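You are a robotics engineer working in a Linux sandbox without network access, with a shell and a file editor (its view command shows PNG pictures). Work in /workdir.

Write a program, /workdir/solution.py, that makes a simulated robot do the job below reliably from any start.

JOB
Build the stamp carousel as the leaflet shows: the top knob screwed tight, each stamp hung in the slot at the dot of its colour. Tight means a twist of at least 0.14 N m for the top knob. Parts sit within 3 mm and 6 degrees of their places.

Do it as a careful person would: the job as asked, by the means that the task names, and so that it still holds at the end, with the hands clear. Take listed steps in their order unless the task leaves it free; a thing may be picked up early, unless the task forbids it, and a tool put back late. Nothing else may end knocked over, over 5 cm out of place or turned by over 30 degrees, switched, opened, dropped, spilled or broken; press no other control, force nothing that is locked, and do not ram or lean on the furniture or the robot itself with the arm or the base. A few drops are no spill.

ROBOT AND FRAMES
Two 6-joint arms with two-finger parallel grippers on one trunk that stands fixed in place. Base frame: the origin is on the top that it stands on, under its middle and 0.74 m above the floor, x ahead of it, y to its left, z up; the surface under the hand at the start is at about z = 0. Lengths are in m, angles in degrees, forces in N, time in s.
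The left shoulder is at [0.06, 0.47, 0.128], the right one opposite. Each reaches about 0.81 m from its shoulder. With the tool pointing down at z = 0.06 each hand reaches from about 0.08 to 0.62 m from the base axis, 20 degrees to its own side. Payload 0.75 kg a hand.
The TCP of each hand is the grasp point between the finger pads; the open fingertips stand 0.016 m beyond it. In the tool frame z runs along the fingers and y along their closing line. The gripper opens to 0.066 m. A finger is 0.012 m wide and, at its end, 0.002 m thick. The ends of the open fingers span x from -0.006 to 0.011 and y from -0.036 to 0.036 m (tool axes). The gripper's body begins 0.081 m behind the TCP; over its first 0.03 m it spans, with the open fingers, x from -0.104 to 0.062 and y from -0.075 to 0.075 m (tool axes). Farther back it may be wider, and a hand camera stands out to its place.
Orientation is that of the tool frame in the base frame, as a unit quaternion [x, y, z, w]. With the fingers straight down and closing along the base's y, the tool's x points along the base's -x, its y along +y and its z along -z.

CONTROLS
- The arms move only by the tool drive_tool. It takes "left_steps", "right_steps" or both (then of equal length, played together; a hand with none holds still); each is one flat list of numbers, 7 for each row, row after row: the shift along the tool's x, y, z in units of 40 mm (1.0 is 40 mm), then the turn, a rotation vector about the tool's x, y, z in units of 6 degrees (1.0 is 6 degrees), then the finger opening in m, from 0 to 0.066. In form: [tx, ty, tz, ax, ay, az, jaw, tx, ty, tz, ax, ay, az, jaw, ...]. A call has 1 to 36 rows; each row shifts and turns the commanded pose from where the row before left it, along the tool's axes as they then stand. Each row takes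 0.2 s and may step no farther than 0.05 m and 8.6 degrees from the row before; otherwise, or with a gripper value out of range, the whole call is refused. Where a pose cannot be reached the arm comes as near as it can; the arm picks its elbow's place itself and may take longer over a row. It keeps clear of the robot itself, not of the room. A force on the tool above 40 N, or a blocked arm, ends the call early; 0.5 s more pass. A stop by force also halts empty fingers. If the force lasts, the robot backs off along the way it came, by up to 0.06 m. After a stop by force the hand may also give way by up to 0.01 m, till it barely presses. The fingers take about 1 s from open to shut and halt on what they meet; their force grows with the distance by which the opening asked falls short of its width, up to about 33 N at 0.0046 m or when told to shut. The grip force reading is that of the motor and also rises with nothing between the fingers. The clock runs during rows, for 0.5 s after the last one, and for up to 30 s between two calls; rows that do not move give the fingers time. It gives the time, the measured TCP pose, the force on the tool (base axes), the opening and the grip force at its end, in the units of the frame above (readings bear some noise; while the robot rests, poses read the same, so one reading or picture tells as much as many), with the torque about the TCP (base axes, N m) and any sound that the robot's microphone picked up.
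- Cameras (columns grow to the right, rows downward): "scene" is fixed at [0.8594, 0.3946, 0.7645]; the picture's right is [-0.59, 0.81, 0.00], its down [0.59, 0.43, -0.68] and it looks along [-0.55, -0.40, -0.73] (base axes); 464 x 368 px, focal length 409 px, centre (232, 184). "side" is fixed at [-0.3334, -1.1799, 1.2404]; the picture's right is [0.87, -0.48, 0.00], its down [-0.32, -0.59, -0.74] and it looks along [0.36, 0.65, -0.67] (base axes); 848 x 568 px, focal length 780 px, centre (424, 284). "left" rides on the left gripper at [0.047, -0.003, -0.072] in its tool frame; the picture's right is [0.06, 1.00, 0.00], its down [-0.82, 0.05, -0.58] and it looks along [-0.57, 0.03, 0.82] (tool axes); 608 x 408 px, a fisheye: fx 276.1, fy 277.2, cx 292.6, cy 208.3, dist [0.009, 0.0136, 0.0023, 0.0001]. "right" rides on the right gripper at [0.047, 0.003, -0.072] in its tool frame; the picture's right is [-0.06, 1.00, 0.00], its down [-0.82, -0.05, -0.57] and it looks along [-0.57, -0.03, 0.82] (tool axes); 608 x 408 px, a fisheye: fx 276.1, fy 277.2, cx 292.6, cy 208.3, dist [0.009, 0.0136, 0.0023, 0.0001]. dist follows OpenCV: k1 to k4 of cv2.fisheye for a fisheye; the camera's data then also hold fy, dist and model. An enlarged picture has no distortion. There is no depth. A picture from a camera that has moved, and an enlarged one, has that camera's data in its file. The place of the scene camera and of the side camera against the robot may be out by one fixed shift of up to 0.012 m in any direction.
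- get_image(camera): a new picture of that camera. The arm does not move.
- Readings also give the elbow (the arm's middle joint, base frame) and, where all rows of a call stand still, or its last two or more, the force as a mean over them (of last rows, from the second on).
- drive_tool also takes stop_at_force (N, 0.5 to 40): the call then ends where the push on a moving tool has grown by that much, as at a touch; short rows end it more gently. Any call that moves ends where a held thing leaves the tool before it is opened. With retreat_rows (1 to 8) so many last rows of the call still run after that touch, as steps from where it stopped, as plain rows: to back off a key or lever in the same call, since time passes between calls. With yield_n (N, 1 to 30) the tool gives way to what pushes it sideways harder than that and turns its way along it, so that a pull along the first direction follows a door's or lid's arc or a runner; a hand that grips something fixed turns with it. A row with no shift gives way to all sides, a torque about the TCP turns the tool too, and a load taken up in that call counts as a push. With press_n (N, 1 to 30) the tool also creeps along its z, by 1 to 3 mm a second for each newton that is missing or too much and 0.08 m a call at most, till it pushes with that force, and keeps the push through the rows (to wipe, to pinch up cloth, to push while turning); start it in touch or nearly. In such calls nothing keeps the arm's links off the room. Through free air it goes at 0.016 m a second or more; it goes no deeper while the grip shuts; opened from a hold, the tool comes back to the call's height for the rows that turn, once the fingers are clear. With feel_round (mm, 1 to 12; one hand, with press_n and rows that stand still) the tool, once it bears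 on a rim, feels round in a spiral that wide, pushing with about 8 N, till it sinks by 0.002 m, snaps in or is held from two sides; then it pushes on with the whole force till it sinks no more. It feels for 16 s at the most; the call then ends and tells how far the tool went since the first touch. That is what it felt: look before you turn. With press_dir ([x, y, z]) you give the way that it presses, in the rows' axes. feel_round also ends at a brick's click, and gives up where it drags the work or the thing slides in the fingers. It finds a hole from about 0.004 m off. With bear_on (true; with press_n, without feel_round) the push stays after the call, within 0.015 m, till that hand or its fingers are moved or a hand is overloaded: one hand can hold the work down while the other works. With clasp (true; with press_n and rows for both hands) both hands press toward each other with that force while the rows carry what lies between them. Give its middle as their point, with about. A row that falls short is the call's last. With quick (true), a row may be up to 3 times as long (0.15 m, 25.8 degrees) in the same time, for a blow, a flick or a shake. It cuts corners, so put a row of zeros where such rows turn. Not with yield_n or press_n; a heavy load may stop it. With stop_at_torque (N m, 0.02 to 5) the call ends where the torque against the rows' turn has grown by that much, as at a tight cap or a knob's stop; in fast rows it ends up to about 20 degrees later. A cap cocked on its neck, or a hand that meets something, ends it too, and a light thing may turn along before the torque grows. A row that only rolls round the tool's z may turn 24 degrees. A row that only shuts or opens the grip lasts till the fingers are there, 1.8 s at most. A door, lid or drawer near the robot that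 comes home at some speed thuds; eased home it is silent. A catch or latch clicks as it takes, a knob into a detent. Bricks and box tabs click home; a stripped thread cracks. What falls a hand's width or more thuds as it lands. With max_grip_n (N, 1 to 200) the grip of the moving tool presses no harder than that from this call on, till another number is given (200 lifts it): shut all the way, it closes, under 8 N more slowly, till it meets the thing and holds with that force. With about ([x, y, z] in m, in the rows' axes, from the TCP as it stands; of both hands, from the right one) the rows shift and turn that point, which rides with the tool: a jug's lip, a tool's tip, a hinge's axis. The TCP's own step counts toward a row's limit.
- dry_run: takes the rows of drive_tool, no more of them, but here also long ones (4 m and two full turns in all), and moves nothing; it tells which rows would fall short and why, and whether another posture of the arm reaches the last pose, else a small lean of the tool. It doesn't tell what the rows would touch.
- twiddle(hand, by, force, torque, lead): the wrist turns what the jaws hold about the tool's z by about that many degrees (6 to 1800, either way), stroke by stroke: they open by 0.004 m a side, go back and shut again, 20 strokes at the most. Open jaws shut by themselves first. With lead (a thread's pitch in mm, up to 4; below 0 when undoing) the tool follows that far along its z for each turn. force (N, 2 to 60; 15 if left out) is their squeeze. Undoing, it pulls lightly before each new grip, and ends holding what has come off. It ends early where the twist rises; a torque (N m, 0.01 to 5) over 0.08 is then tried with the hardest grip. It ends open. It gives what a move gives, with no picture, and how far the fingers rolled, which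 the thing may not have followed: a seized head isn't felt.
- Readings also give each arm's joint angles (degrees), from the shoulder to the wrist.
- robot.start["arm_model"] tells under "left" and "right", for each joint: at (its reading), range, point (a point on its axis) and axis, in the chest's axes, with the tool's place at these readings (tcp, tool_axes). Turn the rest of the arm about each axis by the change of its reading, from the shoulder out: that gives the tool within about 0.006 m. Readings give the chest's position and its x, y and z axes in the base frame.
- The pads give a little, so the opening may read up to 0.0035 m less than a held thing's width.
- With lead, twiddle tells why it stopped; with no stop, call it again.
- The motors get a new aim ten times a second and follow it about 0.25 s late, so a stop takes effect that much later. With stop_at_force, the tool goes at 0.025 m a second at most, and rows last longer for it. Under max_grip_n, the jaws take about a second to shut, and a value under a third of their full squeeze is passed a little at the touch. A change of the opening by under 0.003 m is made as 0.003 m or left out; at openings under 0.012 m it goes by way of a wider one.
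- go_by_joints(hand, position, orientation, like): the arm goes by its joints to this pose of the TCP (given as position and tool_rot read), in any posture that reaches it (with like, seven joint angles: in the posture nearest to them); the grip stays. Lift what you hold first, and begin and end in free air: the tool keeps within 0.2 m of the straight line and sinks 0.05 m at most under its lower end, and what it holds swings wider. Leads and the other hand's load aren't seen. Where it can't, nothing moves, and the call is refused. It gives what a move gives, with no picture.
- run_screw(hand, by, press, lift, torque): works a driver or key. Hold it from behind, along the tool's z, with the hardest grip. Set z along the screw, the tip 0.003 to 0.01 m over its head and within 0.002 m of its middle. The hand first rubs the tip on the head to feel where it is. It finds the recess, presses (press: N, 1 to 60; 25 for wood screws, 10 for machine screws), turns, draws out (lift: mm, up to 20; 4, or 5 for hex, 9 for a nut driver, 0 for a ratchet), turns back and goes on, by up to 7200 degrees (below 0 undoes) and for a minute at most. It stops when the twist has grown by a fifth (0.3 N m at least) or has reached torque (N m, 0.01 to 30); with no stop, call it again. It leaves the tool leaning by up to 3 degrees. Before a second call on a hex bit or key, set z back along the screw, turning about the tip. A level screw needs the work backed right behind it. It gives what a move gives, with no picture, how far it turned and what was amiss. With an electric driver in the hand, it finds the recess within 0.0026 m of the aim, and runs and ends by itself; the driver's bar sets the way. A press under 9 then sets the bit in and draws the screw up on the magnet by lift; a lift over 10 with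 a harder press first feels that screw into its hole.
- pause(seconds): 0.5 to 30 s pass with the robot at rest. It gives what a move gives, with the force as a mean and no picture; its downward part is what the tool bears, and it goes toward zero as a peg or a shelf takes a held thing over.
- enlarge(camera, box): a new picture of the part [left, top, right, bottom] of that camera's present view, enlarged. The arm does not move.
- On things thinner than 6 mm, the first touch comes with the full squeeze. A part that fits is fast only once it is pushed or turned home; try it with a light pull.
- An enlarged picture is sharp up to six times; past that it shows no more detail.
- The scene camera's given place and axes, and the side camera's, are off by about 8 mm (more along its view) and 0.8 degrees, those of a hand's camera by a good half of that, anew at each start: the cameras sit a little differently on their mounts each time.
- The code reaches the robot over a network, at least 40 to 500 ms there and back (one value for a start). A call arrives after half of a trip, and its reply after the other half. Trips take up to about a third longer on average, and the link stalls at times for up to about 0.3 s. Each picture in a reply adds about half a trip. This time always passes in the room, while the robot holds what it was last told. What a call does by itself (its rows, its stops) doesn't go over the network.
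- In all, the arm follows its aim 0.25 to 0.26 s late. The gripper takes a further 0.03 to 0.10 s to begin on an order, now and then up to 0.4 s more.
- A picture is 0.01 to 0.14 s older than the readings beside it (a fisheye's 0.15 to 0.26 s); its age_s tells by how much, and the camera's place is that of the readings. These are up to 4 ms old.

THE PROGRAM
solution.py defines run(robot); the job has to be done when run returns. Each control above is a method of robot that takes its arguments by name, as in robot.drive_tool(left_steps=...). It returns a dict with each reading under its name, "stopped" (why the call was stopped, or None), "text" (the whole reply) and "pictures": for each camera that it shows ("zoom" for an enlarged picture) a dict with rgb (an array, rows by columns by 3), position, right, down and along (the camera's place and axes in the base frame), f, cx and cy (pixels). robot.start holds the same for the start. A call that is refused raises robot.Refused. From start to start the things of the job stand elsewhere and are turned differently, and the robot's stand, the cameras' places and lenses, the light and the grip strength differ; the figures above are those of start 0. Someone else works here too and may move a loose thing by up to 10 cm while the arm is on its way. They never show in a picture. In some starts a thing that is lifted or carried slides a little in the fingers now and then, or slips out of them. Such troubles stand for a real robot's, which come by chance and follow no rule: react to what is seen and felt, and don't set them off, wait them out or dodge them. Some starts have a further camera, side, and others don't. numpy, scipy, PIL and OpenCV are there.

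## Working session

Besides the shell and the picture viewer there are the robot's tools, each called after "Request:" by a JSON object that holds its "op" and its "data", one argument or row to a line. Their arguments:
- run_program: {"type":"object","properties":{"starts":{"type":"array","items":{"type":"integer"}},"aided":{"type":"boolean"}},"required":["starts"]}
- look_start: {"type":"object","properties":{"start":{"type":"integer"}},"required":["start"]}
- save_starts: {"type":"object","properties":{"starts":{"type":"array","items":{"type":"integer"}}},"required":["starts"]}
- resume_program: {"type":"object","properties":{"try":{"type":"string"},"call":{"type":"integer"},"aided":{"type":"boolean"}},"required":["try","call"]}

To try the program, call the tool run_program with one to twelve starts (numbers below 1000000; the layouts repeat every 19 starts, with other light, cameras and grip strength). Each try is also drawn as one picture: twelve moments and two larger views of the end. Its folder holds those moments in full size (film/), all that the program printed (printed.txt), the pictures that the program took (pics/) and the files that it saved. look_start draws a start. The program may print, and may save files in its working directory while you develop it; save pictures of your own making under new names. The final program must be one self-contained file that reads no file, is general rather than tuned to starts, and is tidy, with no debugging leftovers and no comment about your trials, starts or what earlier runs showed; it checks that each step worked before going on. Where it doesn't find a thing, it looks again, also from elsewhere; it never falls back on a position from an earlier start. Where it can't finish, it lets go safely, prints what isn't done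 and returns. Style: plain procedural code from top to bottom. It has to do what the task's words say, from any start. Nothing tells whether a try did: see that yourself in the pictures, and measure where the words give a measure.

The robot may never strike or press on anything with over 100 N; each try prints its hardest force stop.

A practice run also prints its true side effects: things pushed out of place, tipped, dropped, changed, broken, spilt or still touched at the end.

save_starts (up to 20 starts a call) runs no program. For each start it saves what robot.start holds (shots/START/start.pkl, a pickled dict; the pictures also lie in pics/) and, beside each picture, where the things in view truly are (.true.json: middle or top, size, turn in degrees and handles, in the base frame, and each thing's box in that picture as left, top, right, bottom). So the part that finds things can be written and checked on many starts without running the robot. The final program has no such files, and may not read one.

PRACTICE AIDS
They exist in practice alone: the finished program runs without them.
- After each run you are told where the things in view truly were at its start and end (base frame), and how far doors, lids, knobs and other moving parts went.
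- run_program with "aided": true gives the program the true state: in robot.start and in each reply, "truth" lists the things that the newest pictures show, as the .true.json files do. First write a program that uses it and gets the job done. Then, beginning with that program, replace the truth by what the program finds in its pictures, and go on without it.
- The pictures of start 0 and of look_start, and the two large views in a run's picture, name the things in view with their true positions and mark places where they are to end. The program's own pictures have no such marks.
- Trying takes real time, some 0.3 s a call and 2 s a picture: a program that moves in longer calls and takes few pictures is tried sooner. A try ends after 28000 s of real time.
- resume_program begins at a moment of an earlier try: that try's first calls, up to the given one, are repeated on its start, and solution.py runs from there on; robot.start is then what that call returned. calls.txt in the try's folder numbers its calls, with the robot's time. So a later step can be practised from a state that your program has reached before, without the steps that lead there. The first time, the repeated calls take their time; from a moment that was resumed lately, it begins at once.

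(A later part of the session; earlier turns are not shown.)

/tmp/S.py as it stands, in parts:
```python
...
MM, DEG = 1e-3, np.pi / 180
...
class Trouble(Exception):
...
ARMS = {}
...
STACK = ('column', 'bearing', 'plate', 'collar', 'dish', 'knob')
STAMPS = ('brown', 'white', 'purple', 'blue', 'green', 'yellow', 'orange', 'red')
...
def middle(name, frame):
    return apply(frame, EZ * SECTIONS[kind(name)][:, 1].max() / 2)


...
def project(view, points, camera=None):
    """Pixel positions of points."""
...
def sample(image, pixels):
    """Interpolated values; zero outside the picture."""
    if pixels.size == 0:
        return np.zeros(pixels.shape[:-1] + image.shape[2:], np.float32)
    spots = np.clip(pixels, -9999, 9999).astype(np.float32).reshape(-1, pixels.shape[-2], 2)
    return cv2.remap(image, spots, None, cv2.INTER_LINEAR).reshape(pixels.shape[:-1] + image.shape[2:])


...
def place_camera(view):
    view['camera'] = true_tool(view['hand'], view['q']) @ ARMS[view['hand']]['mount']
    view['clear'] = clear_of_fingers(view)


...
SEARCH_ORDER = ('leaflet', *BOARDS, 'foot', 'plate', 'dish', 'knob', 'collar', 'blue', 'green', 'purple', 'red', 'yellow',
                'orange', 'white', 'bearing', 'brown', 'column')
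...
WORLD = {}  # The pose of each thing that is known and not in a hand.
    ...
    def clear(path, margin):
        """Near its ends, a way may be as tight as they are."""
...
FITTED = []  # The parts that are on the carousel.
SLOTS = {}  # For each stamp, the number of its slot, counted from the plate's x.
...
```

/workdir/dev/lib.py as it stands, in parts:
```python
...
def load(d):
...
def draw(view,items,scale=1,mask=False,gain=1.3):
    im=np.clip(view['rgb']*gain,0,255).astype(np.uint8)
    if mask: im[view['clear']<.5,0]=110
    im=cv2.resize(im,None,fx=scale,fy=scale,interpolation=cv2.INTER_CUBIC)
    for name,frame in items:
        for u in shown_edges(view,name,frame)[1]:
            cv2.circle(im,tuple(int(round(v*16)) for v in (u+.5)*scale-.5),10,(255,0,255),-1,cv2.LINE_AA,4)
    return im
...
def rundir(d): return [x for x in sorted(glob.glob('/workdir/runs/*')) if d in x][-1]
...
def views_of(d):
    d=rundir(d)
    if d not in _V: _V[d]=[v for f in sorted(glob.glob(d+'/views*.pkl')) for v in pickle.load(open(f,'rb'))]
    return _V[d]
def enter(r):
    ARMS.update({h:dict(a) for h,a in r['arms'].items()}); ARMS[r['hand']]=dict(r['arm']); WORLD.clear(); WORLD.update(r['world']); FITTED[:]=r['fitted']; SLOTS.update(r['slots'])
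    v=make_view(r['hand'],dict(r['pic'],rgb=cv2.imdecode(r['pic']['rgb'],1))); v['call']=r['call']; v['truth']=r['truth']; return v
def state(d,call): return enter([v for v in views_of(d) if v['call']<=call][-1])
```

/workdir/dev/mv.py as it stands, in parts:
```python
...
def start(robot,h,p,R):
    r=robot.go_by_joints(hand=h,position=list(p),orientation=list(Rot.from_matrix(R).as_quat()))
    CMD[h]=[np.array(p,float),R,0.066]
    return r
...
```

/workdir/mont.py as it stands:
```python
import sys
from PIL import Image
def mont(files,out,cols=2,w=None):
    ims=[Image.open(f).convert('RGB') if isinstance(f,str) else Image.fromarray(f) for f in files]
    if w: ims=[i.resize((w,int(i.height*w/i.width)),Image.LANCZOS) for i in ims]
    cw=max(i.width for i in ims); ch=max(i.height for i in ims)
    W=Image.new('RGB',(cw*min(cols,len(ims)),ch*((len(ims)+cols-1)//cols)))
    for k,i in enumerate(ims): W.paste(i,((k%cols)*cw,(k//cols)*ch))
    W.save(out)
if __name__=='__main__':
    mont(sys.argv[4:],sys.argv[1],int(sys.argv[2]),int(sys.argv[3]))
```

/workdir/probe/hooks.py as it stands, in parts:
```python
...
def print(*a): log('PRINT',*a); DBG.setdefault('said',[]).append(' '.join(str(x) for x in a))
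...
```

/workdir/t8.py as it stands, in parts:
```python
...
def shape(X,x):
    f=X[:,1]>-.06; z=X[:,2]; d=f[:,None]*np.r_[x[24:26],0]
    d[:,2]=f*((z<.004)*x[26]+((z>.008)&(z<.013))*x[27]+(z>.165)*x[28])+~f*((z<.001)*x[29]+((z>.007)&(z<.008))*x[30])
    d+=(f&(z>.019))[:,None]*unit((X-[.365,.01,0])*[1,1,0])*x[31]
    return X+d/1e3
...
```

Request:
{"op": "run_program", "data": {
  "starts": [57,58,59,63,66,67,68,70],
  "aided": true
}}

```text
start 57: the program ran to its end; ended at 426 s after 130 calls; force stops 0; side effects: none; picture: runs/033_start57/film.png
truly, at the start (base frame, m): carousel foot middle [0.365, -0.04, 0.083], turned -90.0 degrees; chrome column middle [0.417, 0.337, 0.038], turned -154.0 degrees; brass bearing middle [0.461, 0.354, 0.005], turned -52.0 degrees; slotted plate middle [0.325, 0.228, 0.02], turned -94.0 degrees; teal collar middle [0.266, 0.345, 0.018], turned -94.0 degrees; clip dish middle [0.389, -0.438, 0.018], turned -134.0 degrees; round stamp middle [0.4, -0.25, 0.04], turned -90.0 degrees; round stamp middle [0.3, -0.336, 0.04], turned 42.0 degrees; round stamp middle [0.4, -0.366, 0.04], turned -90.0 degrees; round stamp middle [0.32, -0.192, 0.04], turned -90.0 degrees; round stamp middle [0.223, -0.407, 0.013], turned -67.0 degrees; round stamp middle [0.493, -0.308, 0.013], turned 87.0 degrees; round stamp middle [0.32, -0.25, 0.04], turned -90.0 degrees; round stamp middle [0.4, -0.192, 0.04], turned -90.0 degrees; top knob middle [0.32, -0.438, 0.019], turned 0.0 degrees; stamp board middle [0.355, -0.32, 0.004], turned -90.0 degrees
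truly, at the end (base frame, m): carousel foot middle [0.244, -0.043, 0.083], turned -91.0 degrees; chrome column middle [0.417, 0.337, 0.038], turned -154.0 degrees; brass bearing middle [0.461, 0.354, 0.005], turned -52.0 degrees; slotted plate middle [0.325, 0.228, 0.02], turned -94.0 degrees; teal collar middle [0.266, 0.345, 0.018], turned -94.0 degrees; clip dish middle [0.389, -0.438, 0.018], turned -134.0 degrees; round stamp middle [0.4, -0.25, 0.04], turned -90.0 degrees; round stamp middle [0.3, -0.336, 0.04], turned 42.0 degrees; round stamp middle [0.4, -0.366, 0.04], turned -90.0 degrees; round stamp middle [0.32, -0.192, 0.04], turned -90.0 degrees; round stamp middle [0.223, -0.407, 0.013], turned -67.0 degrees; round stamp middle [0.493, -0.308, 0.013], turned 87.0 degrees; round stamp middle [0.32, -0.25, 0.04], turned -90.0 degrees; round stamp middle [0.4, -0.192, 0.04], turned -90.0 degrees; top knob middle [0.32, -0.438, 0.019], turned 0.0 degrees; stamp board middle [0.355, -0.32, 0.004], turned -90.0 degrees
Trying again: the column cannot be found | Trying again: there is no way to take the column | Trying again: there is no way to take the column | Trying again: there is no way to take the column | Not fitted: column, bearing, plate, collar, dish, knob, brown, white, purple, blue, green, yellow, orange, red

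start 58: the program ran to its end; ended at 1281 s after 635 calls; force stops 0; side effects: none; picture: runs/033_start58/film.png
truly, at the start (base frame, m): carousel foot middle [0.265, 0.01, 0.083], turned -90.0 degrees; chrome column middle [0.286, 0.317, 0.038], turned -89.0 degrees; brass bearing middle [0.226, 0.316, 0.013], turned -89.0 degrees; slotted plate middle [0.233, 0.203, 0.02], turned -89.0 degrees; teal collar middle [0.166, 0.315, 0.018], turned -89.0 degrees; clip dish middle [0.329, -0.39, 0.018], turned -93.0 degrees; round stamp middle [0.3, -0.2, 0.04], turned -90.0 degrees; round stamp middle [0.22, -0.258, 0.04], turned -90.0 degrees; round stamp middle [0.393, -0.317, 0.013], turned 93.0 degrees; round stamp middle [0.22, -0.142, 0.04], turned -90.0 degrees; round stamp middle [0.212, -0.326, 0.04], turned 88.0 degrees; round stamp middle [0.34, -0.256, 0.04], turned 107.0 degrees; round stamp middle [0.22, -0.2, 0.04], turned -90.0 degrees; round stamp middle [0.3, -0.142, 0.04], turned -90.0 degrees; top knob middle [0.264, -0.386, 0.019], turned -165.0 degrees; leaflet middle [0.474, -0.052, 0.133], turned -91.0 degrees
truly, at the end (base frame, m): carousel foot middle [0.232, -0.028, 0.083], turned -102.0 degrees; chrome column middle [0.232, -0.028, 0.05], turned -132.0 degrees; brass bearing middle [0.232, -0.028, 0.085], turned -95.0 degrees; slotted plate middle [0.232, -0.028, 0.102], turned -135.0 degrees; teal collar middle [0.232, -0.028, 0.124], turned -145.0 degrees; clip dish middle [0.232, -0.028, 0.144], turned -81.0 degrees; round stamp middle [0.19, -0.071, 0.083], turned -91.0 degrees; round stamp middle [0.232, -0.09, 0.083], turned -48.0 degrees; round stamp middle [0.276, -0.071, 0.083], turned 21.0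 degrees; round stamp middle [0.294, -0.027, 0.083], turned 148.0 degrees; round stamp middle [0.275, 0.016, 0.083], turned -87.0 degrees; round stamp middle [0.231, 0.033, 0.083], turned -77.0 degrees; round stamp middle [0.19, 0.016, 0.083], turned -174.0 degrees; round stamp middle [0.17, -0.027, 0.083], turned -91.0 degrees; top knob middle [0.232, -0.028, 0.166], turned -123.0 degrees; stamp board middle [0.255, -0.27, 0.004], turned -90.0 degrees
Not fitted: yellow, orange

start 59: the program ran to its end; ended at 1487 s after 709 calls; force stops 0; side effects: none; picture: runs/033_start59/film.png
truly, at the start (base frame, m): carousel foot middle [0.365, 0.01, 0.083], turned -90.0 degrees; chrome column middle [0.452, 0.353, 0.01], turned 99.0 degrees; brass bearing middle [0.374, 0.396, 0.011], turned -66.0 degrees; slotted plate middle [0.343, 0.228, 0.02], turned -82.0 degrees; teal collar middle [0.261, 0.33, 0.018], turned -82.0 degrees; clip dish middle [0.448, -0.399, 0.018], turned -139.0 degrees; round stamp middle [0.4, -0.2, 0.04], turned -90.0 degrees; round stamp middle [0.32, -0.258, 0.04], turned -90.0 degrees; round stamp middle [0.428, -0.316, 0.04], turned 124.0 degrees; round stamp middle [0.32, -0.142, 0.04], turned -90.0 degrees; round stamp middle [0.32, -0.316, 0.04], turned -90.0 degrees; round stamp middle [0.438, -0.25, 0.04], turned 134.0 degrees; round stamp middle [0.32, -0.2, 0.04], turned -90.0 degrees; round stamp middle [0.4, -0.142, 0.04], turned -90.0 degrees; top knob middle [0.325, -0.372, 0.019], turned 60.0 degrees; stamp board middle [0.355, -0.27, 0.004], turned -90.0 degrees
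truly, at the end (base frame, m): carousel foot middle [0.235, -0.034, 0.083], turned -94.0 degrees; chrome column middle [0.236, -0.034, 0.05], turned 25.0 degrees; brass bearing middle [0.236, -0.034, 0.085], turned 167.0 degrees; slotted plate middle [0.236, -0.034, 0.102], turned -138.0 degrees; teal collar middle [0.236, -0.035, 0.124], turned -158.0 degrees; clip dish middle [0.235, -0.035, 0.144], turned -112.0 degrees; round stamp middle [0.189, -0.076, 0.083], turned -84.0 degrees; round stamp middle [0.231, -0.095, 0.083], turned -42.0 degrees; round stamp middle [0.277, -0.08, 0.083], turned -123.0 degrees; round stamp middle [0.296, -0.037, 0.083], turned 41.0 degrees; round stamp middle [0.283, 0.007, 0.083], turned 105.0 degrees; round stamp middle [0.238, 0.027, 0.083], turned 15.0 degrees; round stamp middle [0.194, 0.01, 0.083], turned 175.0 degrees; round stamp middle [0.175, -0.03, 0.083], turned -139.0 degrees; top knob middle [0.235, -0.034, 0.166], turned 72.0 degrees; stamp board middle [0.355, -0.27, 0.004], turned -90.0 degrees
Trying again: there is no free way for the left hand | Trying again: the column lies otherwise than it seemed | Trying again: there is no free way for the left hand | Trying again: the blue is not where it was | Not fitted: purple

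start 63: the program ran to its end; ended at 2779 s after 1064 calls; force stops 0; side effects: none; picture: runs/033_start63/film.png
truly, at the start (base frame, m): carousel foot middle [0.315, -0.04, 0.083], turned -90.0 degrees; chrome column middle [0.339, 0.304, 0.038], turned -56.0 degrees; brass bearing middle [0.401, 0.278, 0.01], turned 79.0 degrees; slotted plate middle [0.289, 0.156, 0.02], turned -94.0 degrees; teal collar middle [0.192, 0.347, 0.009], turned 12.0 degrees; clip dish middle [0.407, -0.349, 0.016], turned -179.0 degrees; round stamp middle [0.35, -0.25, 0.04], turned -90.0 degrees; round stamp middle [0.219, -0.296, 0.04], turned -150.0 degrees; round stamp middle [0.312, -0.394, 0.04], turned -23.0 degrees; round stamp middle [0.27, -0.192, 0.04], turned -90.0 degrees; round stamp middle [0.252, -0.37, 0.04], turned 96.0 degrees; round stamp middle [0.442, -0.305, 0.013], turned -115.0 degrees; round stamp middle [0.27, -0.25, 0.04], turned -90.0 degrees; round stamp middle [0.35, -0.192, 0.04], turned -90.0 degrees; top knob middle [0.444, -0.452, 0.011], turned -127.0 degrees; stamp board middle [0.305, -0.32, 0.004], turned -90.0 degrees
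truly, at the end (base frame, m): carousel foot middle [0.243, -0.05, 0.083], turned -95.0 degrees; chrome column middle [0.243, -0.05, 0.05], turned -73.0 degrees; brass bearing middle [0.243, -0.05, 0.085], turned 13.0 degrees; slotted plate middle [0.243, -0.05, 0.102], turned -93.0 degrees; teal collar middle [0.243, -0.05, 0.124], turned -160.0 degrees; clip dish middle [0.243, -0.05, 0.144], turned -135.0 degrees; round stamp middle [0.24, -0.11, 0.083], turned -43.0 degrees; round stamp middle [0.219, -0.296, 0.04], turned -150.0 degrees; round stamp middle [0.306, -0.053, 0.083], turned 141.0 degrees; round stamp middle [0.291, -0.009, 0.083], turned 78.0 degrees; round stamp middle [0.247, 0.011, 0.083], turned -30.0 degrees; round stamp middle [0.202, -0.003, 0.083], turned 74.0 degrees; round stamp middle [0.181, -0.047, 0.083], turned -135.0 degrees; round stamp middle [0.284, -0.096, 0.083], turned -2.0 degrees; top knob middle [0.243, -0.05, 0.166], turned 148.0 degrees; stamp board middle [0.305, -0.32, 0.004], turned -90.0 degrees
Trying again: the brown cannot be found | Trying again: the brown cannot be found | Trying again: the brown cannot be found | Trying again: the brown cannot be found | Trying again: the brown cannot be found | Trying again: the brown cannot be found | Trying again: the brown cannot be found | Trying again: the brown cannot be found | Trying again: the brown cannot be found | Trying again: the brown cannot be found | Trying again: the brown cannot be found | Trying again: the brown cannot be found | Trying again: the blue is not where it was | Not fitted: brown, orange, red

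start 66: the program ran to its end; ended at 1108 s after 624 calls; force stops 0; side effects: none; picture: runs/033_start66/film.png
truly, at the start (base frame, m): carousel foot middle [0.315, -0.04, 0.083], turned -90.0 degrees; chrome column middle [0.344, 0.311, 0.038], turned -2.0 degrees; brass bearing middle [0.395, 0.355, 0.005], turned -12.0 degrees; slotted plate middle [0.31, 0.175, 0.02], turned -85.0 degrees; teal collar middle [0.234, 0.282, 0.018], turned -85.0 degrees; clip dish middle [0.332, -0.474, 0.017], turned 106.0 degrees; round stamp middle [0.35, -0.25, 0.04], turned -90.0 degrees; round stamp middle [0.27, -0.308, 0.04], turned -90.0 degrees; round stamp middle [0.315, -0.356, 0.04], turned 178.0 degrees; round stamp middle [0.27, -0.192, 0.04], turned -90.0 degrees; round stamp middle [0.248, -0.381, 0.04], turned -138.0 degrees; round stamp middle [0.394, -0.308, 0.04], turned 38.0 degrees; round stamp middle [0.27, -0.25, 0.04], turned -90.0 degrees; round stamp middle [0.35, -0.192, 0.04], turned -90.0 degrees; top knob middle [0.27, -0.438, 0.019], turned 0.0 degrees; stamp board middle [0.305, -0.32, 0.004], turned -90.0 degrees
truly, at the end (base frame, m): carousel foot middle [0.233, -0.045, 0.083], turned -95.0 degrees; chrome column middle [0.234, -0.045, 0.05], turned -30.0 degrees; brass bearing middle [0.234, -0.045, 0.085], turned -76.0 degrees; slotted plate middle [0.234, -0.045, 0.102], turned -138.0 degrees; teal collar middle [0.233, -0.045, 0.124], turned -146.0 degrees; clip dish middle [0.233, -0.045, 0.144], turned -144.0 degrees; round stamp middle [0.189, -0.087, 0.083], turned -82.0 degrees; round stamp middle [0.232, -0.106, 0.083], turned -40.0 degrees; round stamp middle [0.276, -0.089, 0.083], turned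 -69.0 degrees; round stamp middle [0.296, -0.046, 0.083], turned 40.0 degrees; round stamp middle [0.279, -0.003, 0.083], turned 61.0 degrees; round stamp middle [0.236, 0.017, 0.083], turned -77.0 degrees; round stamp middle [0.191, 0.0, 0.083], turned -180.0 degrees; round stamp middle [0.171, -0.041, 0.083], turned -138.0 degrees; top knob middle [0.233, -0.045, 0.166], turned 89.0 degrees; stamp board middle [0.305, -0.32, 0.004], turned -90.0 degrees
Not fitted: yellow, orange

start 67: the program ran to its end; ended at 1695 s after 861 calls; force stops 0; side effects: none; picture: runs/033_start67/film.png
truly, at the start (base frame, m): carousel foot middle [0.315, 0.06, 0.083], turned -90.0 degrees; chrome column middle [0.371, 0.4, 0.038], turned -28.0 degrees; brass bearing middle [0.294, 0.396, 0.013], turned -105.0 degrees; slotted plate middle [0.271, 0.286, 0.02], turned -105.0 degrees; teal collar middle [0.236, 0.412, 0.018], turned -105.0 degrees; clip dish middle [0.37, -0.343, 0.018], turned 48.0 degrees; round stamp middle [0.35, -0.15, 0.04], turned -90.0 degrees; round stamp middle [0.252, -0.207, 0.04], turned -105.0 degrees; round stamp middle [0.365, -0.271, 0.04], turned 6.0 degrees; round stamp middle [0.27, -0.092, 0.04], turned -90.0 degrees; round stamp middle [0.232, -0.276, 0.04], turned 104.0 degrees; round stamp middle [0.35, -0.208, 0.04], turned -90.0 degrees; round stamp middle [0.27, -0.15, 0.04], turned -90.0 degrees; round stamp middle [0.35, -0.092, 0.04], turned -90.0 degrees; top knob middle [0.294, -0.419, 0.011], turned 109.0 degrees; stamp board middle [0.305, -0.22, 0.004], turned -90.0 degrees
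truly, at the end (base frame, m): carousel foot middle [0.207, 0.007, 0.083], turned -90.0 degrees; chrome column middle [0.208, 0.007, 0.05], turned -60.0 degrees; brass bearing middle [0.208, 0.007, 0.085], turned -94.0 degrees; slotted plate middle [0.208, 0.007, 0.102], turned -127.0 degrees; teal collar middle [0.208, 0.007, 0.124], turned -136.0 degrees; clip dish middle [0.208, 0.008, 0.144], turned 82.0 degrees; round stamp middle [0.173, -0.043, 0.083], turned -86.0 degrees; round stamp middle [0.218, -0.054, 0.083], turned -55.0 degrees; round stamp middle [0.259, -0.03, 0.083], turned 112.0 degrees; round stamp middle [0.268, 0.016, 0.083], turned 130.0 degrees; round stamp middle [0.244, 0.057, 0.083], turned 76.0 degrees; round stamp middle [0.199, 0.067, 0.083], turned 147.0 degrees; round stamp middle [0.159, 0.042, 0.083], turned -97.0 degrees; round stamp middle [0.147, -0.001, 0.083], turned -137.0 degrees; top knob middle [0.207, 0.007, 0.166], turned -33.0 degrees; carousel parts board middle [0.274, 0.319, 0.004], turned -105.0 degrees
Trying again: the white stamp cannot be hung in this grip | Trying again: the blue stamp cannot be hung in this grip | Trying again: the right hand met something on its way | The carousel is built.

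start 68: the program ran to its end; ended at 387 s after 124 calls; force stops 1, the hardest at 49 N; side effects: none; picture: runs/033_start68/film.png
truly, at the start (base frame, m): carousel foot middle [0.365, 0.01, 0.083], turned -90.0 degrees; chrome column middle [0.394, 0.404, 0.01], turned 177.0 degrees; brass bearing middle [0.341, 0.325, 0.013], turned -87.0 degrees; slotted plate middle [0.353, 0.213, 0.02], turned -87.0 degrees; teal collar middle [0.281, 0.322, 0.018], turned -87.0 degrees; clip dish middle [0.4, -0.388, 0.018], turned -90.0 degrees; round stamp middle [0.4, -0.2, 0.04], turned -90.0 degrees; round stamp middle [0.32, -0.258, 0.04], turned -90.0 degrees; round stamp middle [0.505, -0.277, 0.013], turned -89.0 degrees; round stamp middle [0.32, -0.142, 0.04], turned -90.0 degrees; round stamp middle [0.305, -0.325, 0.04], turned 44.0 degrees; round stamp middle [0.4, -0.258, 0.04], turned -90.0 degrees; round stamp middle [0.32, -0.2, 0.04], turned -90.0 degrees; round stamp middle [0.4, -0.142, 0.04], turned -90.0 degrees; top knob middle [0.32, -0.388, 0.019], turned 0.0 degrees; stamp board middle [0.355, -0.27, 0.004], turned -90.0 degrees
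truly, at the end (base frame, m): carousel foot middle [0.232, -0.046, 0.083], turned -100.0 degrees; chrome column middle [0.394, 0.404, 0.01], turned 177.0 degrees; brass bearing middle [0.341, 0.325, 0.013], turned -87.0 degrees; slotted plate middle [0.353, 0.213, 0.02], turned -87.0 degrees; teal collar middle [0.281, 0.322, 0.018], turned -87.0 degrees; clip dish middle [0.4, -0.388, 0.018], turned -90.0 degrees; round stamp middle [0.4, -0.2, 0.04], turned -90.0 degrees; round stamp middle [0.32, -0.258, 0.04], turned -90.0 degrees; round stamp middle [0.505, -0.277, 0.013], turned -89.0 degrees; round stamp middle [0.32, -0.142, 0.04], turned -90.0 degrees; round stamp middle [0.305, -0.325, 0.04], turned 44.0 degrees; round stamp middle [0.4, -0.258, 0.04], turned -90.0 degrees; round stamp middle [0.32, -0.2, 0.04], turned -90.0 degrees; round stamp middle [0.4, -0.142, 0.04], turned -90.0 degrees; top knob middle [0.32, -0.388, 0.019], turned 0.0 degrees; stamp board middle [0.355, -0.27, 0.004], turned -90.0 degrees
Trying again: the column is not where it was | Trying again: the column is not where it was | Trying again: the left hand met something on its way | Trying again: the column is not where it was | Not fitted: column, bearing, plate, collar, dish, knob, brown, white, purple, blue, green, yellow, orange, red

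start 70: the program ran to its end; ended at 414 s after 174 calls; force stops 0; side effects: none; picture: runs/033_start70/film.png
truly, at the start (base frame, m): carousel foot middle [0.265, -0.04, 0.083], turned -90.0 degrees; chrome column middle [0.28, 0.308, 0.038], turned -100.0 degrees; brass bearing middle [0.305, 0.36, 0.01], turned -22.0 degrees; slotted plate middle [0.208, 0.205, 0.02], turned -100.0 degrees; teal collar middle [0.195, 0.359, 0.018], turned 131.0 degrees; clip dish middle [0.332, -0.438, 0.018], turned 54.0 degrees; round stamp middle [0.3, -0.25, 0.04], turned -90.0 degrees; round stamp middle [0.17, -0.313, 0.04], turned 161.0 degrees; round stamp middle [0.3, -0.366, 0.04], turned -90.0 degrees; round stamp middle [0.22, -0.192, 0.04], turned -90.0 degrees; round stamp middle [0.189, -0.4, 0.04], turned 176.0 degrees; round stamp middle [0.394, -0.353, 0.013], turned -66.0 degrees; round stamp middle [0.22, -0.25, 0.04], turned -90.0 degrees; round stamp middle [0.3, -0.192, 0.04], turned -90.0 degrees; top knob middle [0.253, -0.436, 0.019], turned -99.0 degrees; leaflet middle [0.502, -0.065, 0.133], turned -89.0 degrees
truly, at the end (base frame, m): carousel foot middle [0.265, -0.04, 0.083], turned -90.0 degrees; chrome column middle [0.265, -0.04, 0.05], turned -145.0 degrees; brass bearing middle [0.265, -0.041, 0.085], turned -171.0 degrees; slotted plate middle [0.266, -0.04, 0.102], turned -105.0 degrees; teal collar middle [0.195, 0.359, 0.018], turned 131.0 degrees; clip dish middle [0.332, -0.438, 0.018], turned 54.0 degrees; round stamp middle [0.3, -0.25, 0.04], turned -90.0 degrees; round stamp middle [0.17, -0.313, 0.04], turned 161.0 degrees; round stamp middle [0.3, -0.366, 0.04], turned -90.0 degrees;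 round stamp middle [0.22, -0.192, 0.04], turned -90.0 degrees; round stamp middle [0.189, -0.4, 0.04], turned 176.0 degrees; round stamp middle [0.394, -0.353, 0.013], turned -66.0 degrees; round stamp middle [0.22, -0.25, 0.04], turned -90.0 degrees; round stamp middle [0.3, -0.192, 0.04], turned -90.0 degrees; top knob middle [0.253, -0.436, 0.019], turned -99.0 degrees; stamp board middle [0.255, -0.32, 0.004], turned -90.0 degrees
Trying again: the collar is not where it was | Trying again: there is no way to take the foot | Trying again: there is no way to take the foot | Trying again: there is no way to take the foot | Not fitted: collar, dish, knob, brown, white, purple, blue, green, yellow, orange, red
```

```bash
cd /workdir
for s in 58 66 63; do grep "=====" runs/033_start$s/log.txt | awk '{printf "%s:%s,%s,%s,%s ", $1,$3,$4,$5,$6}'; echo; done; grep -n "===== red" -A200 runs/033_start66/log.txt | grep -v "slide\|refine" | cut -c1-120 | head -70; grep -h "SOUND\|TEXT\|STOPPED" runs/033_start6[67]/log.txt | cut -c1-170 | head -40
```

```text
38:column,t=88,cpu=117,wall=574 82:bearing,t=198,cpu=126,wall=818 109:plate,t=244,cpu=129,wall=932 138:collar,t=304,cpu=137,wall=1115 166:dish,t=356,cpu=141,wall=1269 194:knob,t=405,cpu=145,wall=1405 292:brown,t=620,cpu=151,wall=2336 318:white,t=668,cpu=155,wall=2478 343:purple,t=707,cpu=159,wall=2612 368:blue,t=749,cpu=163,wall=2746 393:green,t=790,cpu=167,wall=2869 418:yellow,t=838,cpu=172,wall=3020 475:orange,t=970,cpu=197,wall=3322 500:red,t=1010,cpu=201,wall=3431 526:white,t=1050,cpu=206,wall=3511 545:purple,t=1081,cpu=210,wall=3572 563:blue,t=1104,cpu=213,wall=3617 583:yellow,t=1132,cpu=217,wall=3677 600:orange,t=1176,cpu=227,wall=3740 635:end,t=1281,cpu=241,wall=3881 
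38:column,t=80,cpu=120,wall=530 82:bearing,t=186,cpu=130,wall=770 113:plate,t=246,cpu=134,wall=938 156:collar,t=306,cpu=141,wall=1115 183:dish,t=346,cpu=145,wall=1218 217:knob,t=410,cpu=150,wall=1418 309:brown,t=598,cpu=156,wall=2354 334:white,t=640,cpu=160,wall=2508 359:purple,t=674,cpu=164,wall=2620 385:blue,t=713,cpu=168,wall=2744 410:green,t=748,cpu=172,wall=2859 435:yellow,t=783,cpu=176,wall=2968 460:orange,t=819,cpu=180,wall=3086 486:red,t=855,cpu=184,wall=3211 512:white,t=891,cpu=189,wall=3285 531:purple,t=919,cpu=193,wall=3349 552:blue,t=941,cpu=196,wall=3395 572:yellow,t=969,cpu=200,wall=3516 589:orange,t=1009,cpu=210,wall=3582 624:end,t=1108,cpu=224,wall=3719 
38:column,t=94,cpu=121,wall=587 79:bearing,t=210,cpu=130,wall=832 110:plate,t=272,cpu=133,wall=990 140:collar,t=339,cpu=140,wall=1197 192:dish,t=460,cpu=150,wall=1563 223:knob,t=522,cpu=157,wall=1727 363:brown,t=863,cpu=183,wall=3030 489:white,t=1272,cpu=285,wall=3709 522:purple,t=1346,cpu=290,wall=3850 576:blue,t=1486,cpu=319,wall=4139 610:green,t=1553,cpu=323,wall=4326 653:yellow,t=1647,cpu=330,wall=4606 678:orange,t=1692,cpu=334,wall=4717 703:red,t=1739,cpu=337,wall=4866 730:brown,t=1787,cpu=342,wall=4993 854:white,t=2175,cpu=427,wall=5673 872:purple,t=2211,cpu=429,wall=5753 898:blue,t=2254,cpu=434,wall=5845 919:brown,t=2294,cpu=438,wall=5955 1042:blue,t=2688,cpu=532,wall=6527 1064:end,t=2779,cpu=546,wall=6641 
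428:486 ===== red t=855 cpu=184 wall=3211
429-486  carry red ('right', 'stamp') lean 0 from [354 -247 40] [0.00 0.00 1.00] rest None
435-493   jaw 0 [-1 -1 3] w22.1 g33
437-495   load red [0.1 -0.3 -0.5][0.7 0.1 -0.0] True sup 0.89
438-495  turn red red @-136 +0
439-497   load red [0.0 0.0 -0.4][-0.0 -0.1 -0.0] True sup 0.92
440-498   carousel [-0.1 0.5 -0.3] tilt[-0.2 0.1] yaw -0.2 sup 0.81
443-502   carousel [-0.3 -0.1 0.2] tilt[-0.4 -0.3] yaw 0.1 sup 0.82
444-502   in slot [4.1 -0.0 9.4] slip [0.1 -0.0 -0.1]
446-505   carousel [-0.1 -0.1 0.2] tilt[-0.3 -0.2] yaw -0.1 sup 0.85
447-505   in slot [-1.6 -0.5 6.1] slip [0.0 0.0 -0.0]
449-507   jaw 40 [1 0 2] w40.0 g0
451-509   carousel [0.0 0.0 0.7] tilt[0.3 0.4] yaw -0.0 sup 0.72
452-510   noted red True [-0.9 0.3 -0.7] sup 0.93
453-512   carousel [0.1 -0.4 2.0] tilt[-0.2 0.2] yaw -0.1 sup 0.98
454-512   noted brown True [0.5 -2.0 -0.5] sup 0.91
455-512   noted white False [1.7 -1.8 -0.1] sup 0.78
456-512   noted purple False [3.3 -1.6 -0.3] sup 0.77
457-512   noted blue False [11.4 1.0 0.0] sup 0.51
458-512   noted green True [0.4 1.8 -0.6] sup 0.93
459-512   noted yellow True [-0.6 1.4 -0.2] sup 0.97
460-512   noted orange True [-0.9 0.6 -0.1] sup 0.92
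461-512   noted red True [-0.9 0.3 -0.4] sup 0.92
462-512 ===== white t=891 cpu=189 wall=3285
468-520   jaw 0 [0 -1 4] w21.9 g33
470-523   carousel [0.7 2.3 0.4] tilt[0.2 -0.1] yaw -0.2 sup 0.64
471-523   in slot [2.6 -1.5 2.8] slip [-0.2 -0.3 -0.0]
473-526   carousel [-0.5 -0.1 0.5] tilt[0.2 -0.1] yaw -0.0 sup 0.59
474-526   in slot [0.5 0.4 2.9] slip [0.0 0.0 -0.0]
476-528   jaw 40 [0 -2 4] w39.9 g0
478-530   carousel [0.2 0.2 0.9] tilt[0.0 -0.1] yaw -0.2 sup 0.59
479-531   noted white True [-0.5 1.1 0.0] sup 0.91
480-531 ===== purple t=919 cpu=193 wall=3349
489-541   jaw 0 [5 -13 0] w22.2 g33
491-544   carousel [-0.0 -0.0 0.3] tilt[-0.5 -0.5] yaw -0.2 sup 0.86
492-544   in slot [3.3 -0.9 1.4] slip [-0.2 -0.2 0.3]
494-547   carousel [-0.2 0.1 0.5] tilt[-0.6 -0.7] yaw 0.1 sup 0.90
495-547   in slot [0.2 0.6 5.8] slip [-0.0 -0.0 0.2]
497-549   jaw 40 [-1 3 0] w40.2 g0
499-551   carousel [0.6 -0.2 0.8] tilt[-0.6 -0.9] yaw -0.1 sup 0.66
500-552   noted purple True [-0.2 0.1 -0.7] sup 0.94
501-552 ===== blue t=941 cpu=196 wall=3395
510-562   jaw 0 [4 -2 4] w22.1 g33
512-565   carousel [-0.3 -0.5 -0.2] tilt[-0.5 -1.3] yaw -0.1 sup 0.98
513-565   in slot [0.3 0.8 4.1] slip [-0.0 -0.4 0.0]
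515-567   jaw 40 [0 8 3] w39.8 g0
517-569   carousel [-0.1 -0.3 0.7] tilt[0.1 -0.4] yaw -0.1 sup 0.84
518-570   noted blue True [-0.4 -0.1 -0.4] sup 0.98
519-572   carousel [-0.1 1.4 1.7] tilt[0.1 -0.2] yaw 0.0 sup 0.88
520-572   noted brown True [0.0 -0.5 -0.5] sup 0.92
521-572   noted white True [-0.7 1.1 0.1] sup 0.91
522-572   noted purple True [-0.3 -0.2 -0.5] sup 0.92
523-572   noted blue True [-0.9 -1.1 -0.6] sup 0.96
524-572   noted green True [0.7 0.1 -0.7] sup 0.93
525-572   noted yellow False None sup 0.32
526-572   noted orange False None sup 0.32
527-572   noted red True [-0.0 1.8 -0.8] sup 0.96
528-572 ===== yellow t=969 cpu=200 wall=3516
529-589   carousel [0.1 -0.8 -0.2] tilt[-0.1 -0.2] yaw -0.1 sup 0.00
530-589   noted yellow True [-0.2 0.8 -0.1] sup 0.68
531-589   review True missing ['orange']
532-589 ===== orange t=1009 cpu=210 wall=3582
533-605   carousel [0.0 0.0 -0.2] tilt[-0.1 -0.3] yaw 0.1 sup 0.00
534-605   noted orange False None sup 0.00
535-605   review False missing ['orange']
536-621   carousel [-0.3 -0.9 -0.4] tilt[-0.1 0.3] yaw -0.1 sup 0.51
537-621   noted orange True [-0.2 0.8 -0.1] sup 0.90
538-621   review True missing []
539-623   carousel [0.1 1.4 2.1] tilt[0.1 -0.2] yaw 0.0 sup 0.88
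540-623   noted brown True [0.1 -0.3 -0.5] sup 0.92
1 TEXT left joints allow a turn about the tool's z of: [230.0, -110.0]
3 TEXT right joints allow a turn about the tool's z of: [150.0, -190.0]
8 TEXT taken
54 TEXT 3.07 times; it has an f, cx and cy of its own
105 TEXT the left tool went since the first touch: [0.0001, 0.0007, -0.0664]
211 STOPPED drive_tool stopped in row 3 (right hand): it sank and bears again, or is held from two sides; the commanded pose is now the measured one
211 TEXT the right tool went since the first touch: [-0.0002, -0.0009, -0.0186]
211 TEXT stopped in row 3 (right hand): it sank and bears again, or is held from two sides; the commanded pose is now the measure
296 STOPPED drive_tool stopped in row 8 (right hand): the torque grew by the amount asked; the commanded pose is now the measured one
1 TEXT left joints allow a turn about the tool's z of: [220.0, -120.0]
3 TEXT right joints allow a turn about the tool's z of: [130.0, -210.0]
8 TEXT taken
53 TEXT 3.48 times; it has an f, cx and cy of its own
102 STOPPED drive_tool stopped in row 6 (left hand): the force on the tool changed by as much as was asked; the commanded pose now lies on the row's line, as far along as
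102 TEXT stopped in row 6 (left hand): the force on the tool changed by as much as was asked; the commanded pose now lies on the 
104 STOPPED drive_tool stopped in row 3 (left hand): it sank and bears again, or is held from two sides; the commanded pose is now the measured one
104 TEXT the left tool went since the first touch: [0.0011, -0.0006, -0.0154]
132 STOPPED drive_tool stopped in row 3 (left hand): it sank and bears again, or is held from two sides; the commanded pose is now the measured one
162 STOPPED drive_tool stopped in row 3 (left hand): it sank and bears again, or is held from two sides; the commanded pose is now the measured one
193 STOPPED drive_tool stopped in row 3 (right hand): it sank and bears again, or is held from two sides; the commanded pose is now the measured one
193 TEXT the right tool went since the first touch: [-0.0011, 0.0007, -0.0187]
193 TEXT stopped in row 3 (right hand): it sank and bears again, or is held from two sides; the commanded pose is now the measure
315 STOPPED drive_tool stopped in row 7 (right hand): the torque grew by the amount asked; the commanded pose is now the measured one
544 STOPPED drive_tool stopped in row 8 (right hand): the held thing left the tool; the commanded pose is now the measured one
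```

```bash
cd /workdir && cat > t57.py <<'E'
from dev.lib import *
ims=[]
for c in (512,572):
    v=state('033_start66',c)
    ims.append(draw(v,[('head',WORLD[n]) for n in STAMPS]+[('plate',WORLD['plate'])]))
cv2.imwrite('/tmp/a.png',np.hstack(ims)[...,::-1])
E
python t57.py
```

```text
(no output)
```

View /tmp/a.png

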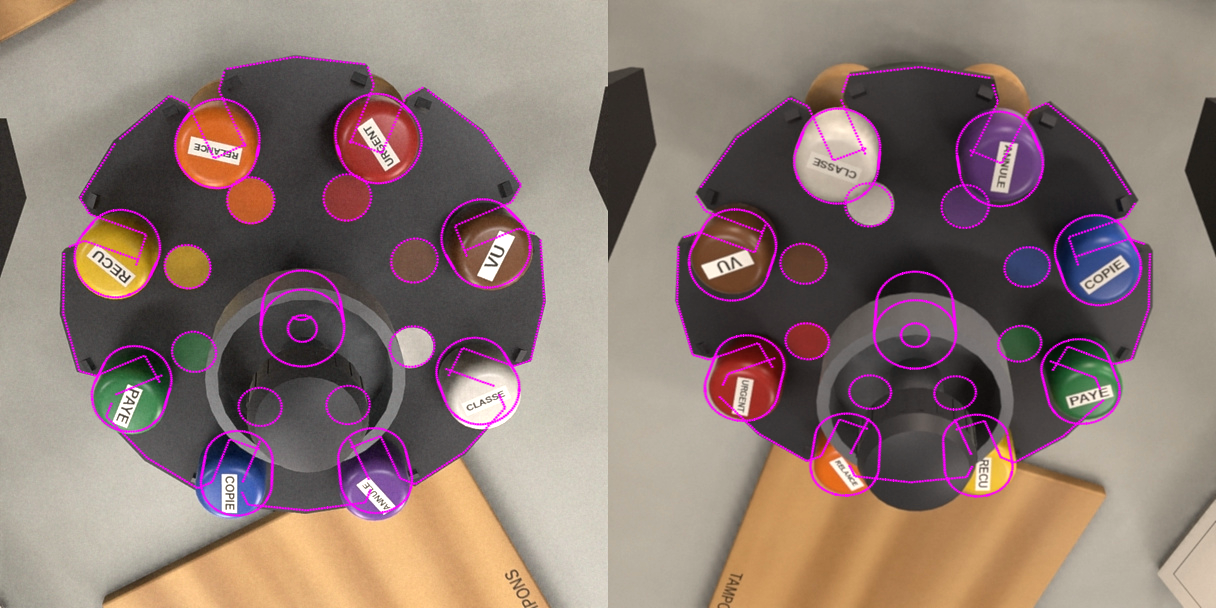

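```bash
cd /workdir && cat >> dev/lib.py <<'E'
def survey_of(d,upto=None):
    """the survey's views with the final calibration, WORLD as after the survey, and the truth"""
    st=pickle.load(open(rundir(d)+'/states.pkl','rb')); n=min(st); rs=[r for r in views_of(d) if r['call']<=n]; T={}
    vs=[enter(r) for r in rs]
    for v in vs:
        for t in v['truth'] or []: T[t['name']+(str(t['centre']) if t['name']=='round stamp' else '')]=t
    a,w,f,s=st[n]; ARMS.update(a); WORLD.clear(); WORLD.update(w); FITTED[:]=f; SLOTS.update(s)
    for v in vs: place_camera(v)
    return vs,list(T.values())
def near_crops(vs,point,items=(),n=4,half=34,scale=4):
    point=np.array(point,float); out=[]
    for v in sorted(vs,key=lambda v:np.linalg.norm(v['camera'][:3,3]-point)):
        u=project(v,point[None])
        if sample(v['clear'],u)[0]>.5 and len(out)<n:
            u=np.clip(u[0].astype(int),half,np.array(v['rgb'].shape[1::-1])-half)
            out.append(draw(v,items,scale)[(u[1]-half)*scale:(u[1]+half)*scale,(u[0]-half)*scale:(u[0]+half)*scale])
    return np.hstack(out+[np.zeros_like(out[0])]*(n-len(out)))
E
cat > t58.py <<'E'
from dev.lib import *
rows=[]
for s,name,p in ((57,'column',(.417,.337,.038)),(68,'column',(.394,.404,.01)),(63,'brown',(.219,-.296,.04)),(70,'collar',(.195,.359,.018))):
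    vs,T=survey_of('033_start%d'%s)
    print(s,name,(middle(name,WORLD[name])/MM,WORLD[name][:3,2]) if name in WORLD else None,[n for n in SEARCH_ORDER if n not in WORLD])
    rows.append(near_crops(vs,p,[(n,f) for n,f in WORLD.items() if n in STACK+STAMPS and np.linalg.norm(middle(n,f)-p)<.04],5,30))
cv2.imwrite('/tmp/a.png',np.vstack(rows)[...,::-1])
E
python t58.py
```

```text
57 column None ['column']
68 column (array([385.24, 405.47,  13.91]), array([0.03, 1.  , 0.08])) []
63 brown None ['brown']
70 collar (array([194.44, 358.81,  18.26]), array([ 0.98, -0.18,  0.  ])) []
```

View /tmp/a.png

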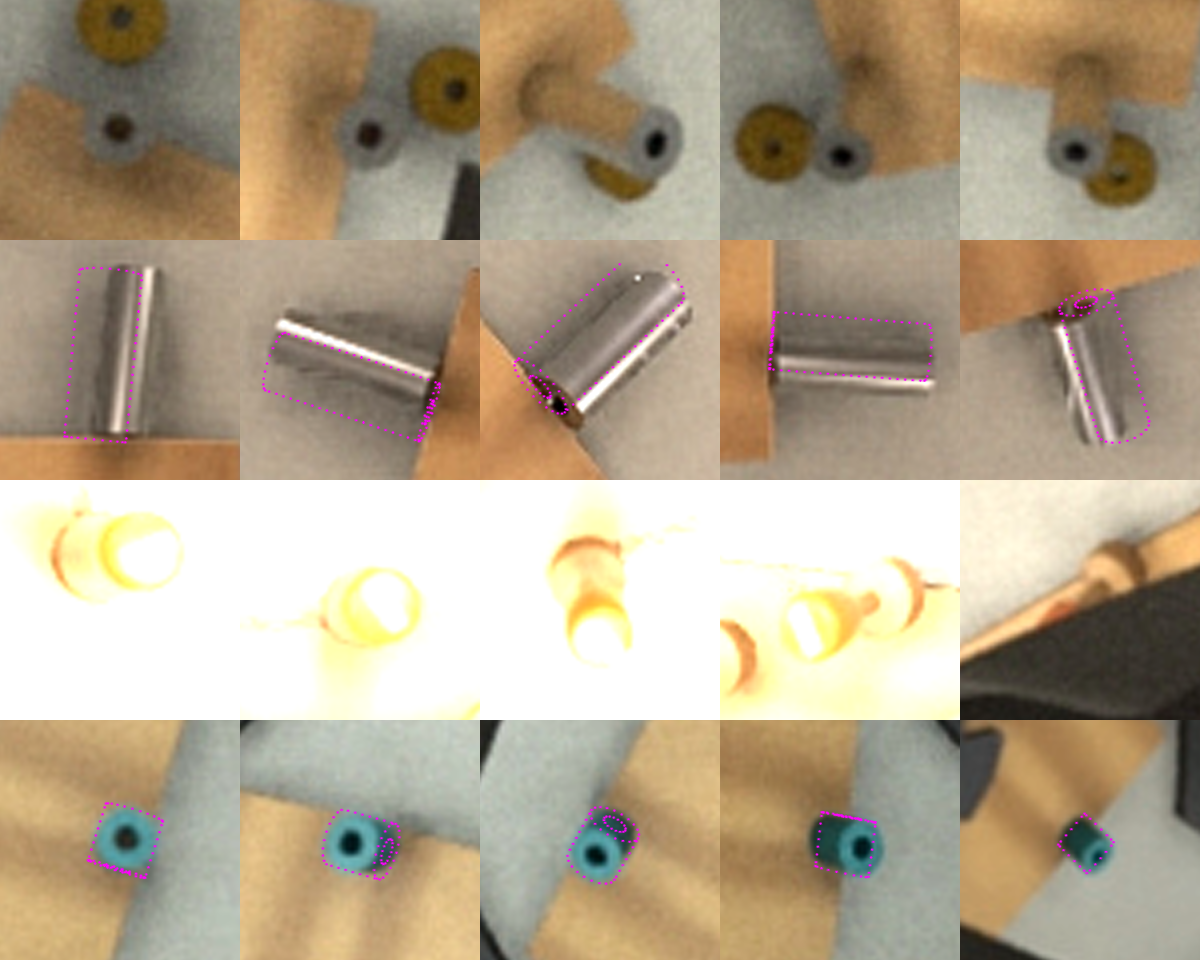

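```bash
cd /workdir && cat > t59.py <<'E'
from dev.lib import *
vs,T=survey_of('033_start63')
R=[v for v in vs if v['hand']=='right']
print(ARMS['right']['table colour'],ARMS['left']['table colour'])
import glob
sc=cv2.imread(sorted(glob.glob('runs/033_start63/film/*'))[0])[...,::-1]
a=[draw(R[i],[],gain=1) for i in (2,3,5)]+[cv2.resize(sc,(608,408))]
cv2.imwrite('/tmp/a.png',np.vstack([np.hstack(a[:2]),np.hstack(a[2:])])[...,::-1])
E
python t59.py; ls runs/033_start63/film runs/033_start63/pics | head -30
```

```text
[254.64 254.62 254.54] [177.2  166.68 148.43]
runs/033_start63/film:
00_0s.png
01_58s.png
02_145s.png
03_248s.png
04_398s.png
05_645s.png
06_996s.png
07_1251s.png
08_1546s.png
09_1903s.png
10_2353s.png
11_2779s.png

runs/033_start63/pics:
000_left.json
000_left.png
000_right.json
000_right.png
000_scene.json
000_scene.png
000_side.json
000_side.png
010_left.json
010_left.png
012_left.json
012_left.png
015_left.json
015_left.png
017_left.json
```

View /tmp/a.png

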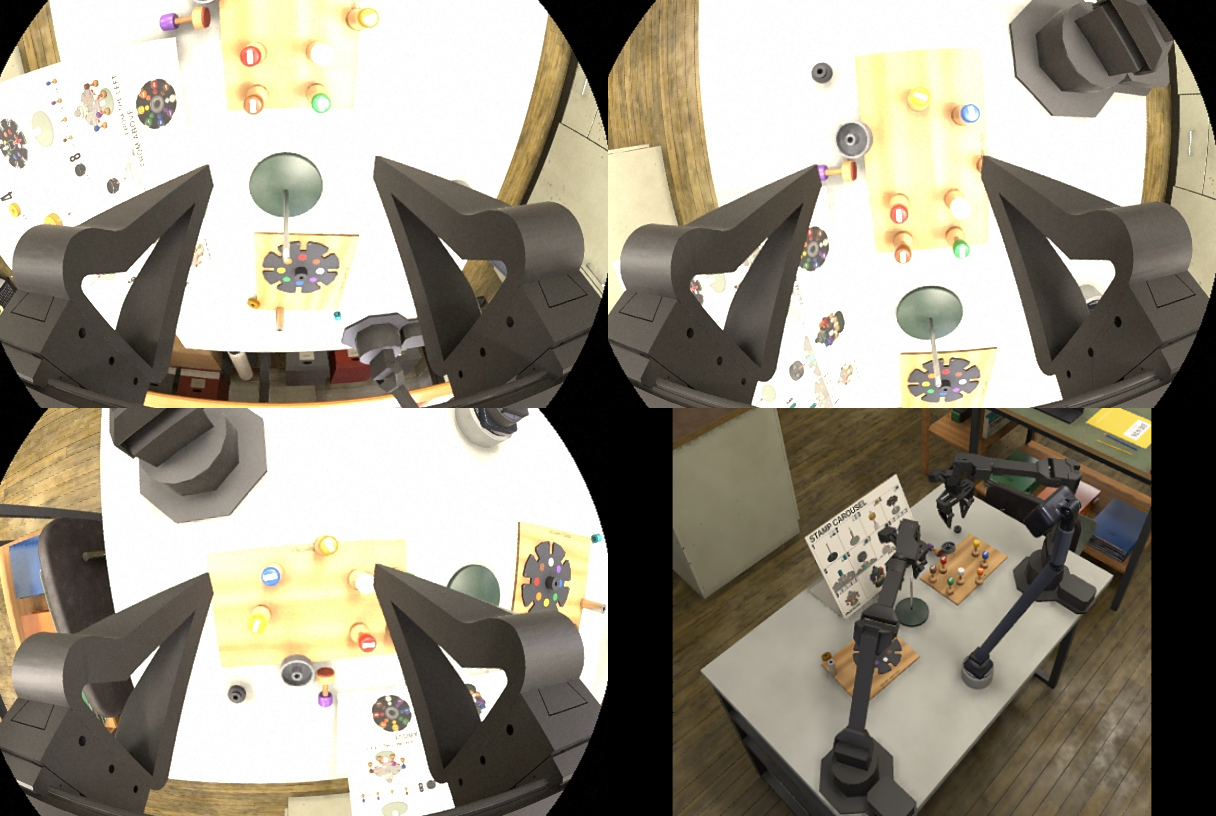

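```bash
cd /workdir && ls shots | wc -l; cat > t60.py <<'E'
from dev.lib import *
for d in sorted(glob.glob('shots/*'),key=lambda d:int(d.split('/')[-1])):
    s=pickle.load(open(d+'/start.pkl','rb')); out=[]
    for h in ('left','right'):
        im=s['pictures'][h]['rgb']; out.append('%3d %3d %3d %3d|'%(np.percentile(im[:200,150:450],80),np.median(im[250:330,20:120]),im.mean(),np.median(im)))
    print(d[6:],*out,end='   ' if int(d[6:])%3!=2 else '\n')
print()
seen=set()
for d in sorted(glob.glob('runs/*/states.pkl'))[::-1]:
    k=d.split('start')[1].split('/')[0]
    if k in seen: continue
    st=pickle.load(open(d,'rb'))
    if not st: continue
    seen.add(k); a=st[min(st)][0]; print(k,*[a[h]['table colour'].round().astype(int) for h in a],end='; ')
E
python t60.py
```

```text
19
0 146  31  88  88| 172  33  94  93|   1 114  15  66  59| 139  24  77  72|   2 155  49  99  94| 171  57  98  91|
3 127  40  74  73| 123  40  74  78|   4 151  42  99  90| 165  52 101 100|   5 150  37  95  90| 140  32  84  85|
6 138  27  88  85| 135  26  74  71|   7 150  26  84  77| 175  31  91  79|   8 126  42  88  90| 125  50  78  74|
9 127  39  85  80| 127  43  70  64|   10 135  53  89  87| 130  47  81  83|   11 145  27  98  91| 136  43  77  72|
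12 170  64 116 133| 165  57  92  82|   13 173  54 113 109| 175  53 106 106|   14 148  37  95 102| 141  47  76  69|
15 139  32  85  83| 170  31 100 102|   16 128  33  78  73| 132  36  73  68|   17 166  47 105 105| 153  56  91  86|
18 163  37  99  92| 133  27  79  76|   
70 [135 139 130] [139 139 127]; 68 [136 123 105] [142 143 131]; 67 [137 136 116] [150 141 114]; 66 [130 124 113] [150 146 136]; 63 [177 167 148] [255 255 255]; 59 [137 130 112] [148 141 121]; 58 [145 152 143] [168 167 152]; 57 [159 159 146] [160 154 136]; 53 [169 166 154] [183 185 173]; 50 [161 185 188] [170 177 168]; 44 [145 138 124] [138 133 120]; 38 [150 144 125] [132 127 110]; 37 [145 147 133] [154 155 138]; 36 [158 160 149] [156 161 148]; 27 [154 146 129] [148 154 145]; 32 [144 137 123] [141 138 124]; 20 [111 110  93] [139 129 107]; 34 [145 144 132] [124 126 118]; 24 [142 145 133] [147 144 129]; 23 [164 167 152] [159 160 143]; 28 [156 158 145] [148 148 135]; 43 [139 133 113] [141 140 122]; 40 [162 169 155] [176 179 165]; 22 [117 118 107] [132 141 133]; 
```

```bash
cd /workdir && python -c "
import cv2,numpy as np
a=[cv2.imread('runs/033_start%d/pics/000_%s.png'%(s,h)) for s,h in ((63,'right'),(63,'left'),(57,'left'))]
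print([x.mean() for x in a])
cv2.imwrite('/tmp/a.png',cv2.resize(np.hstack(a),None,fx=.6,fy=.6))"
```

```text
[np.float64(166.49978768919848), np.float64(89.70608525756793), np.float64(86.52685597265221)]
```

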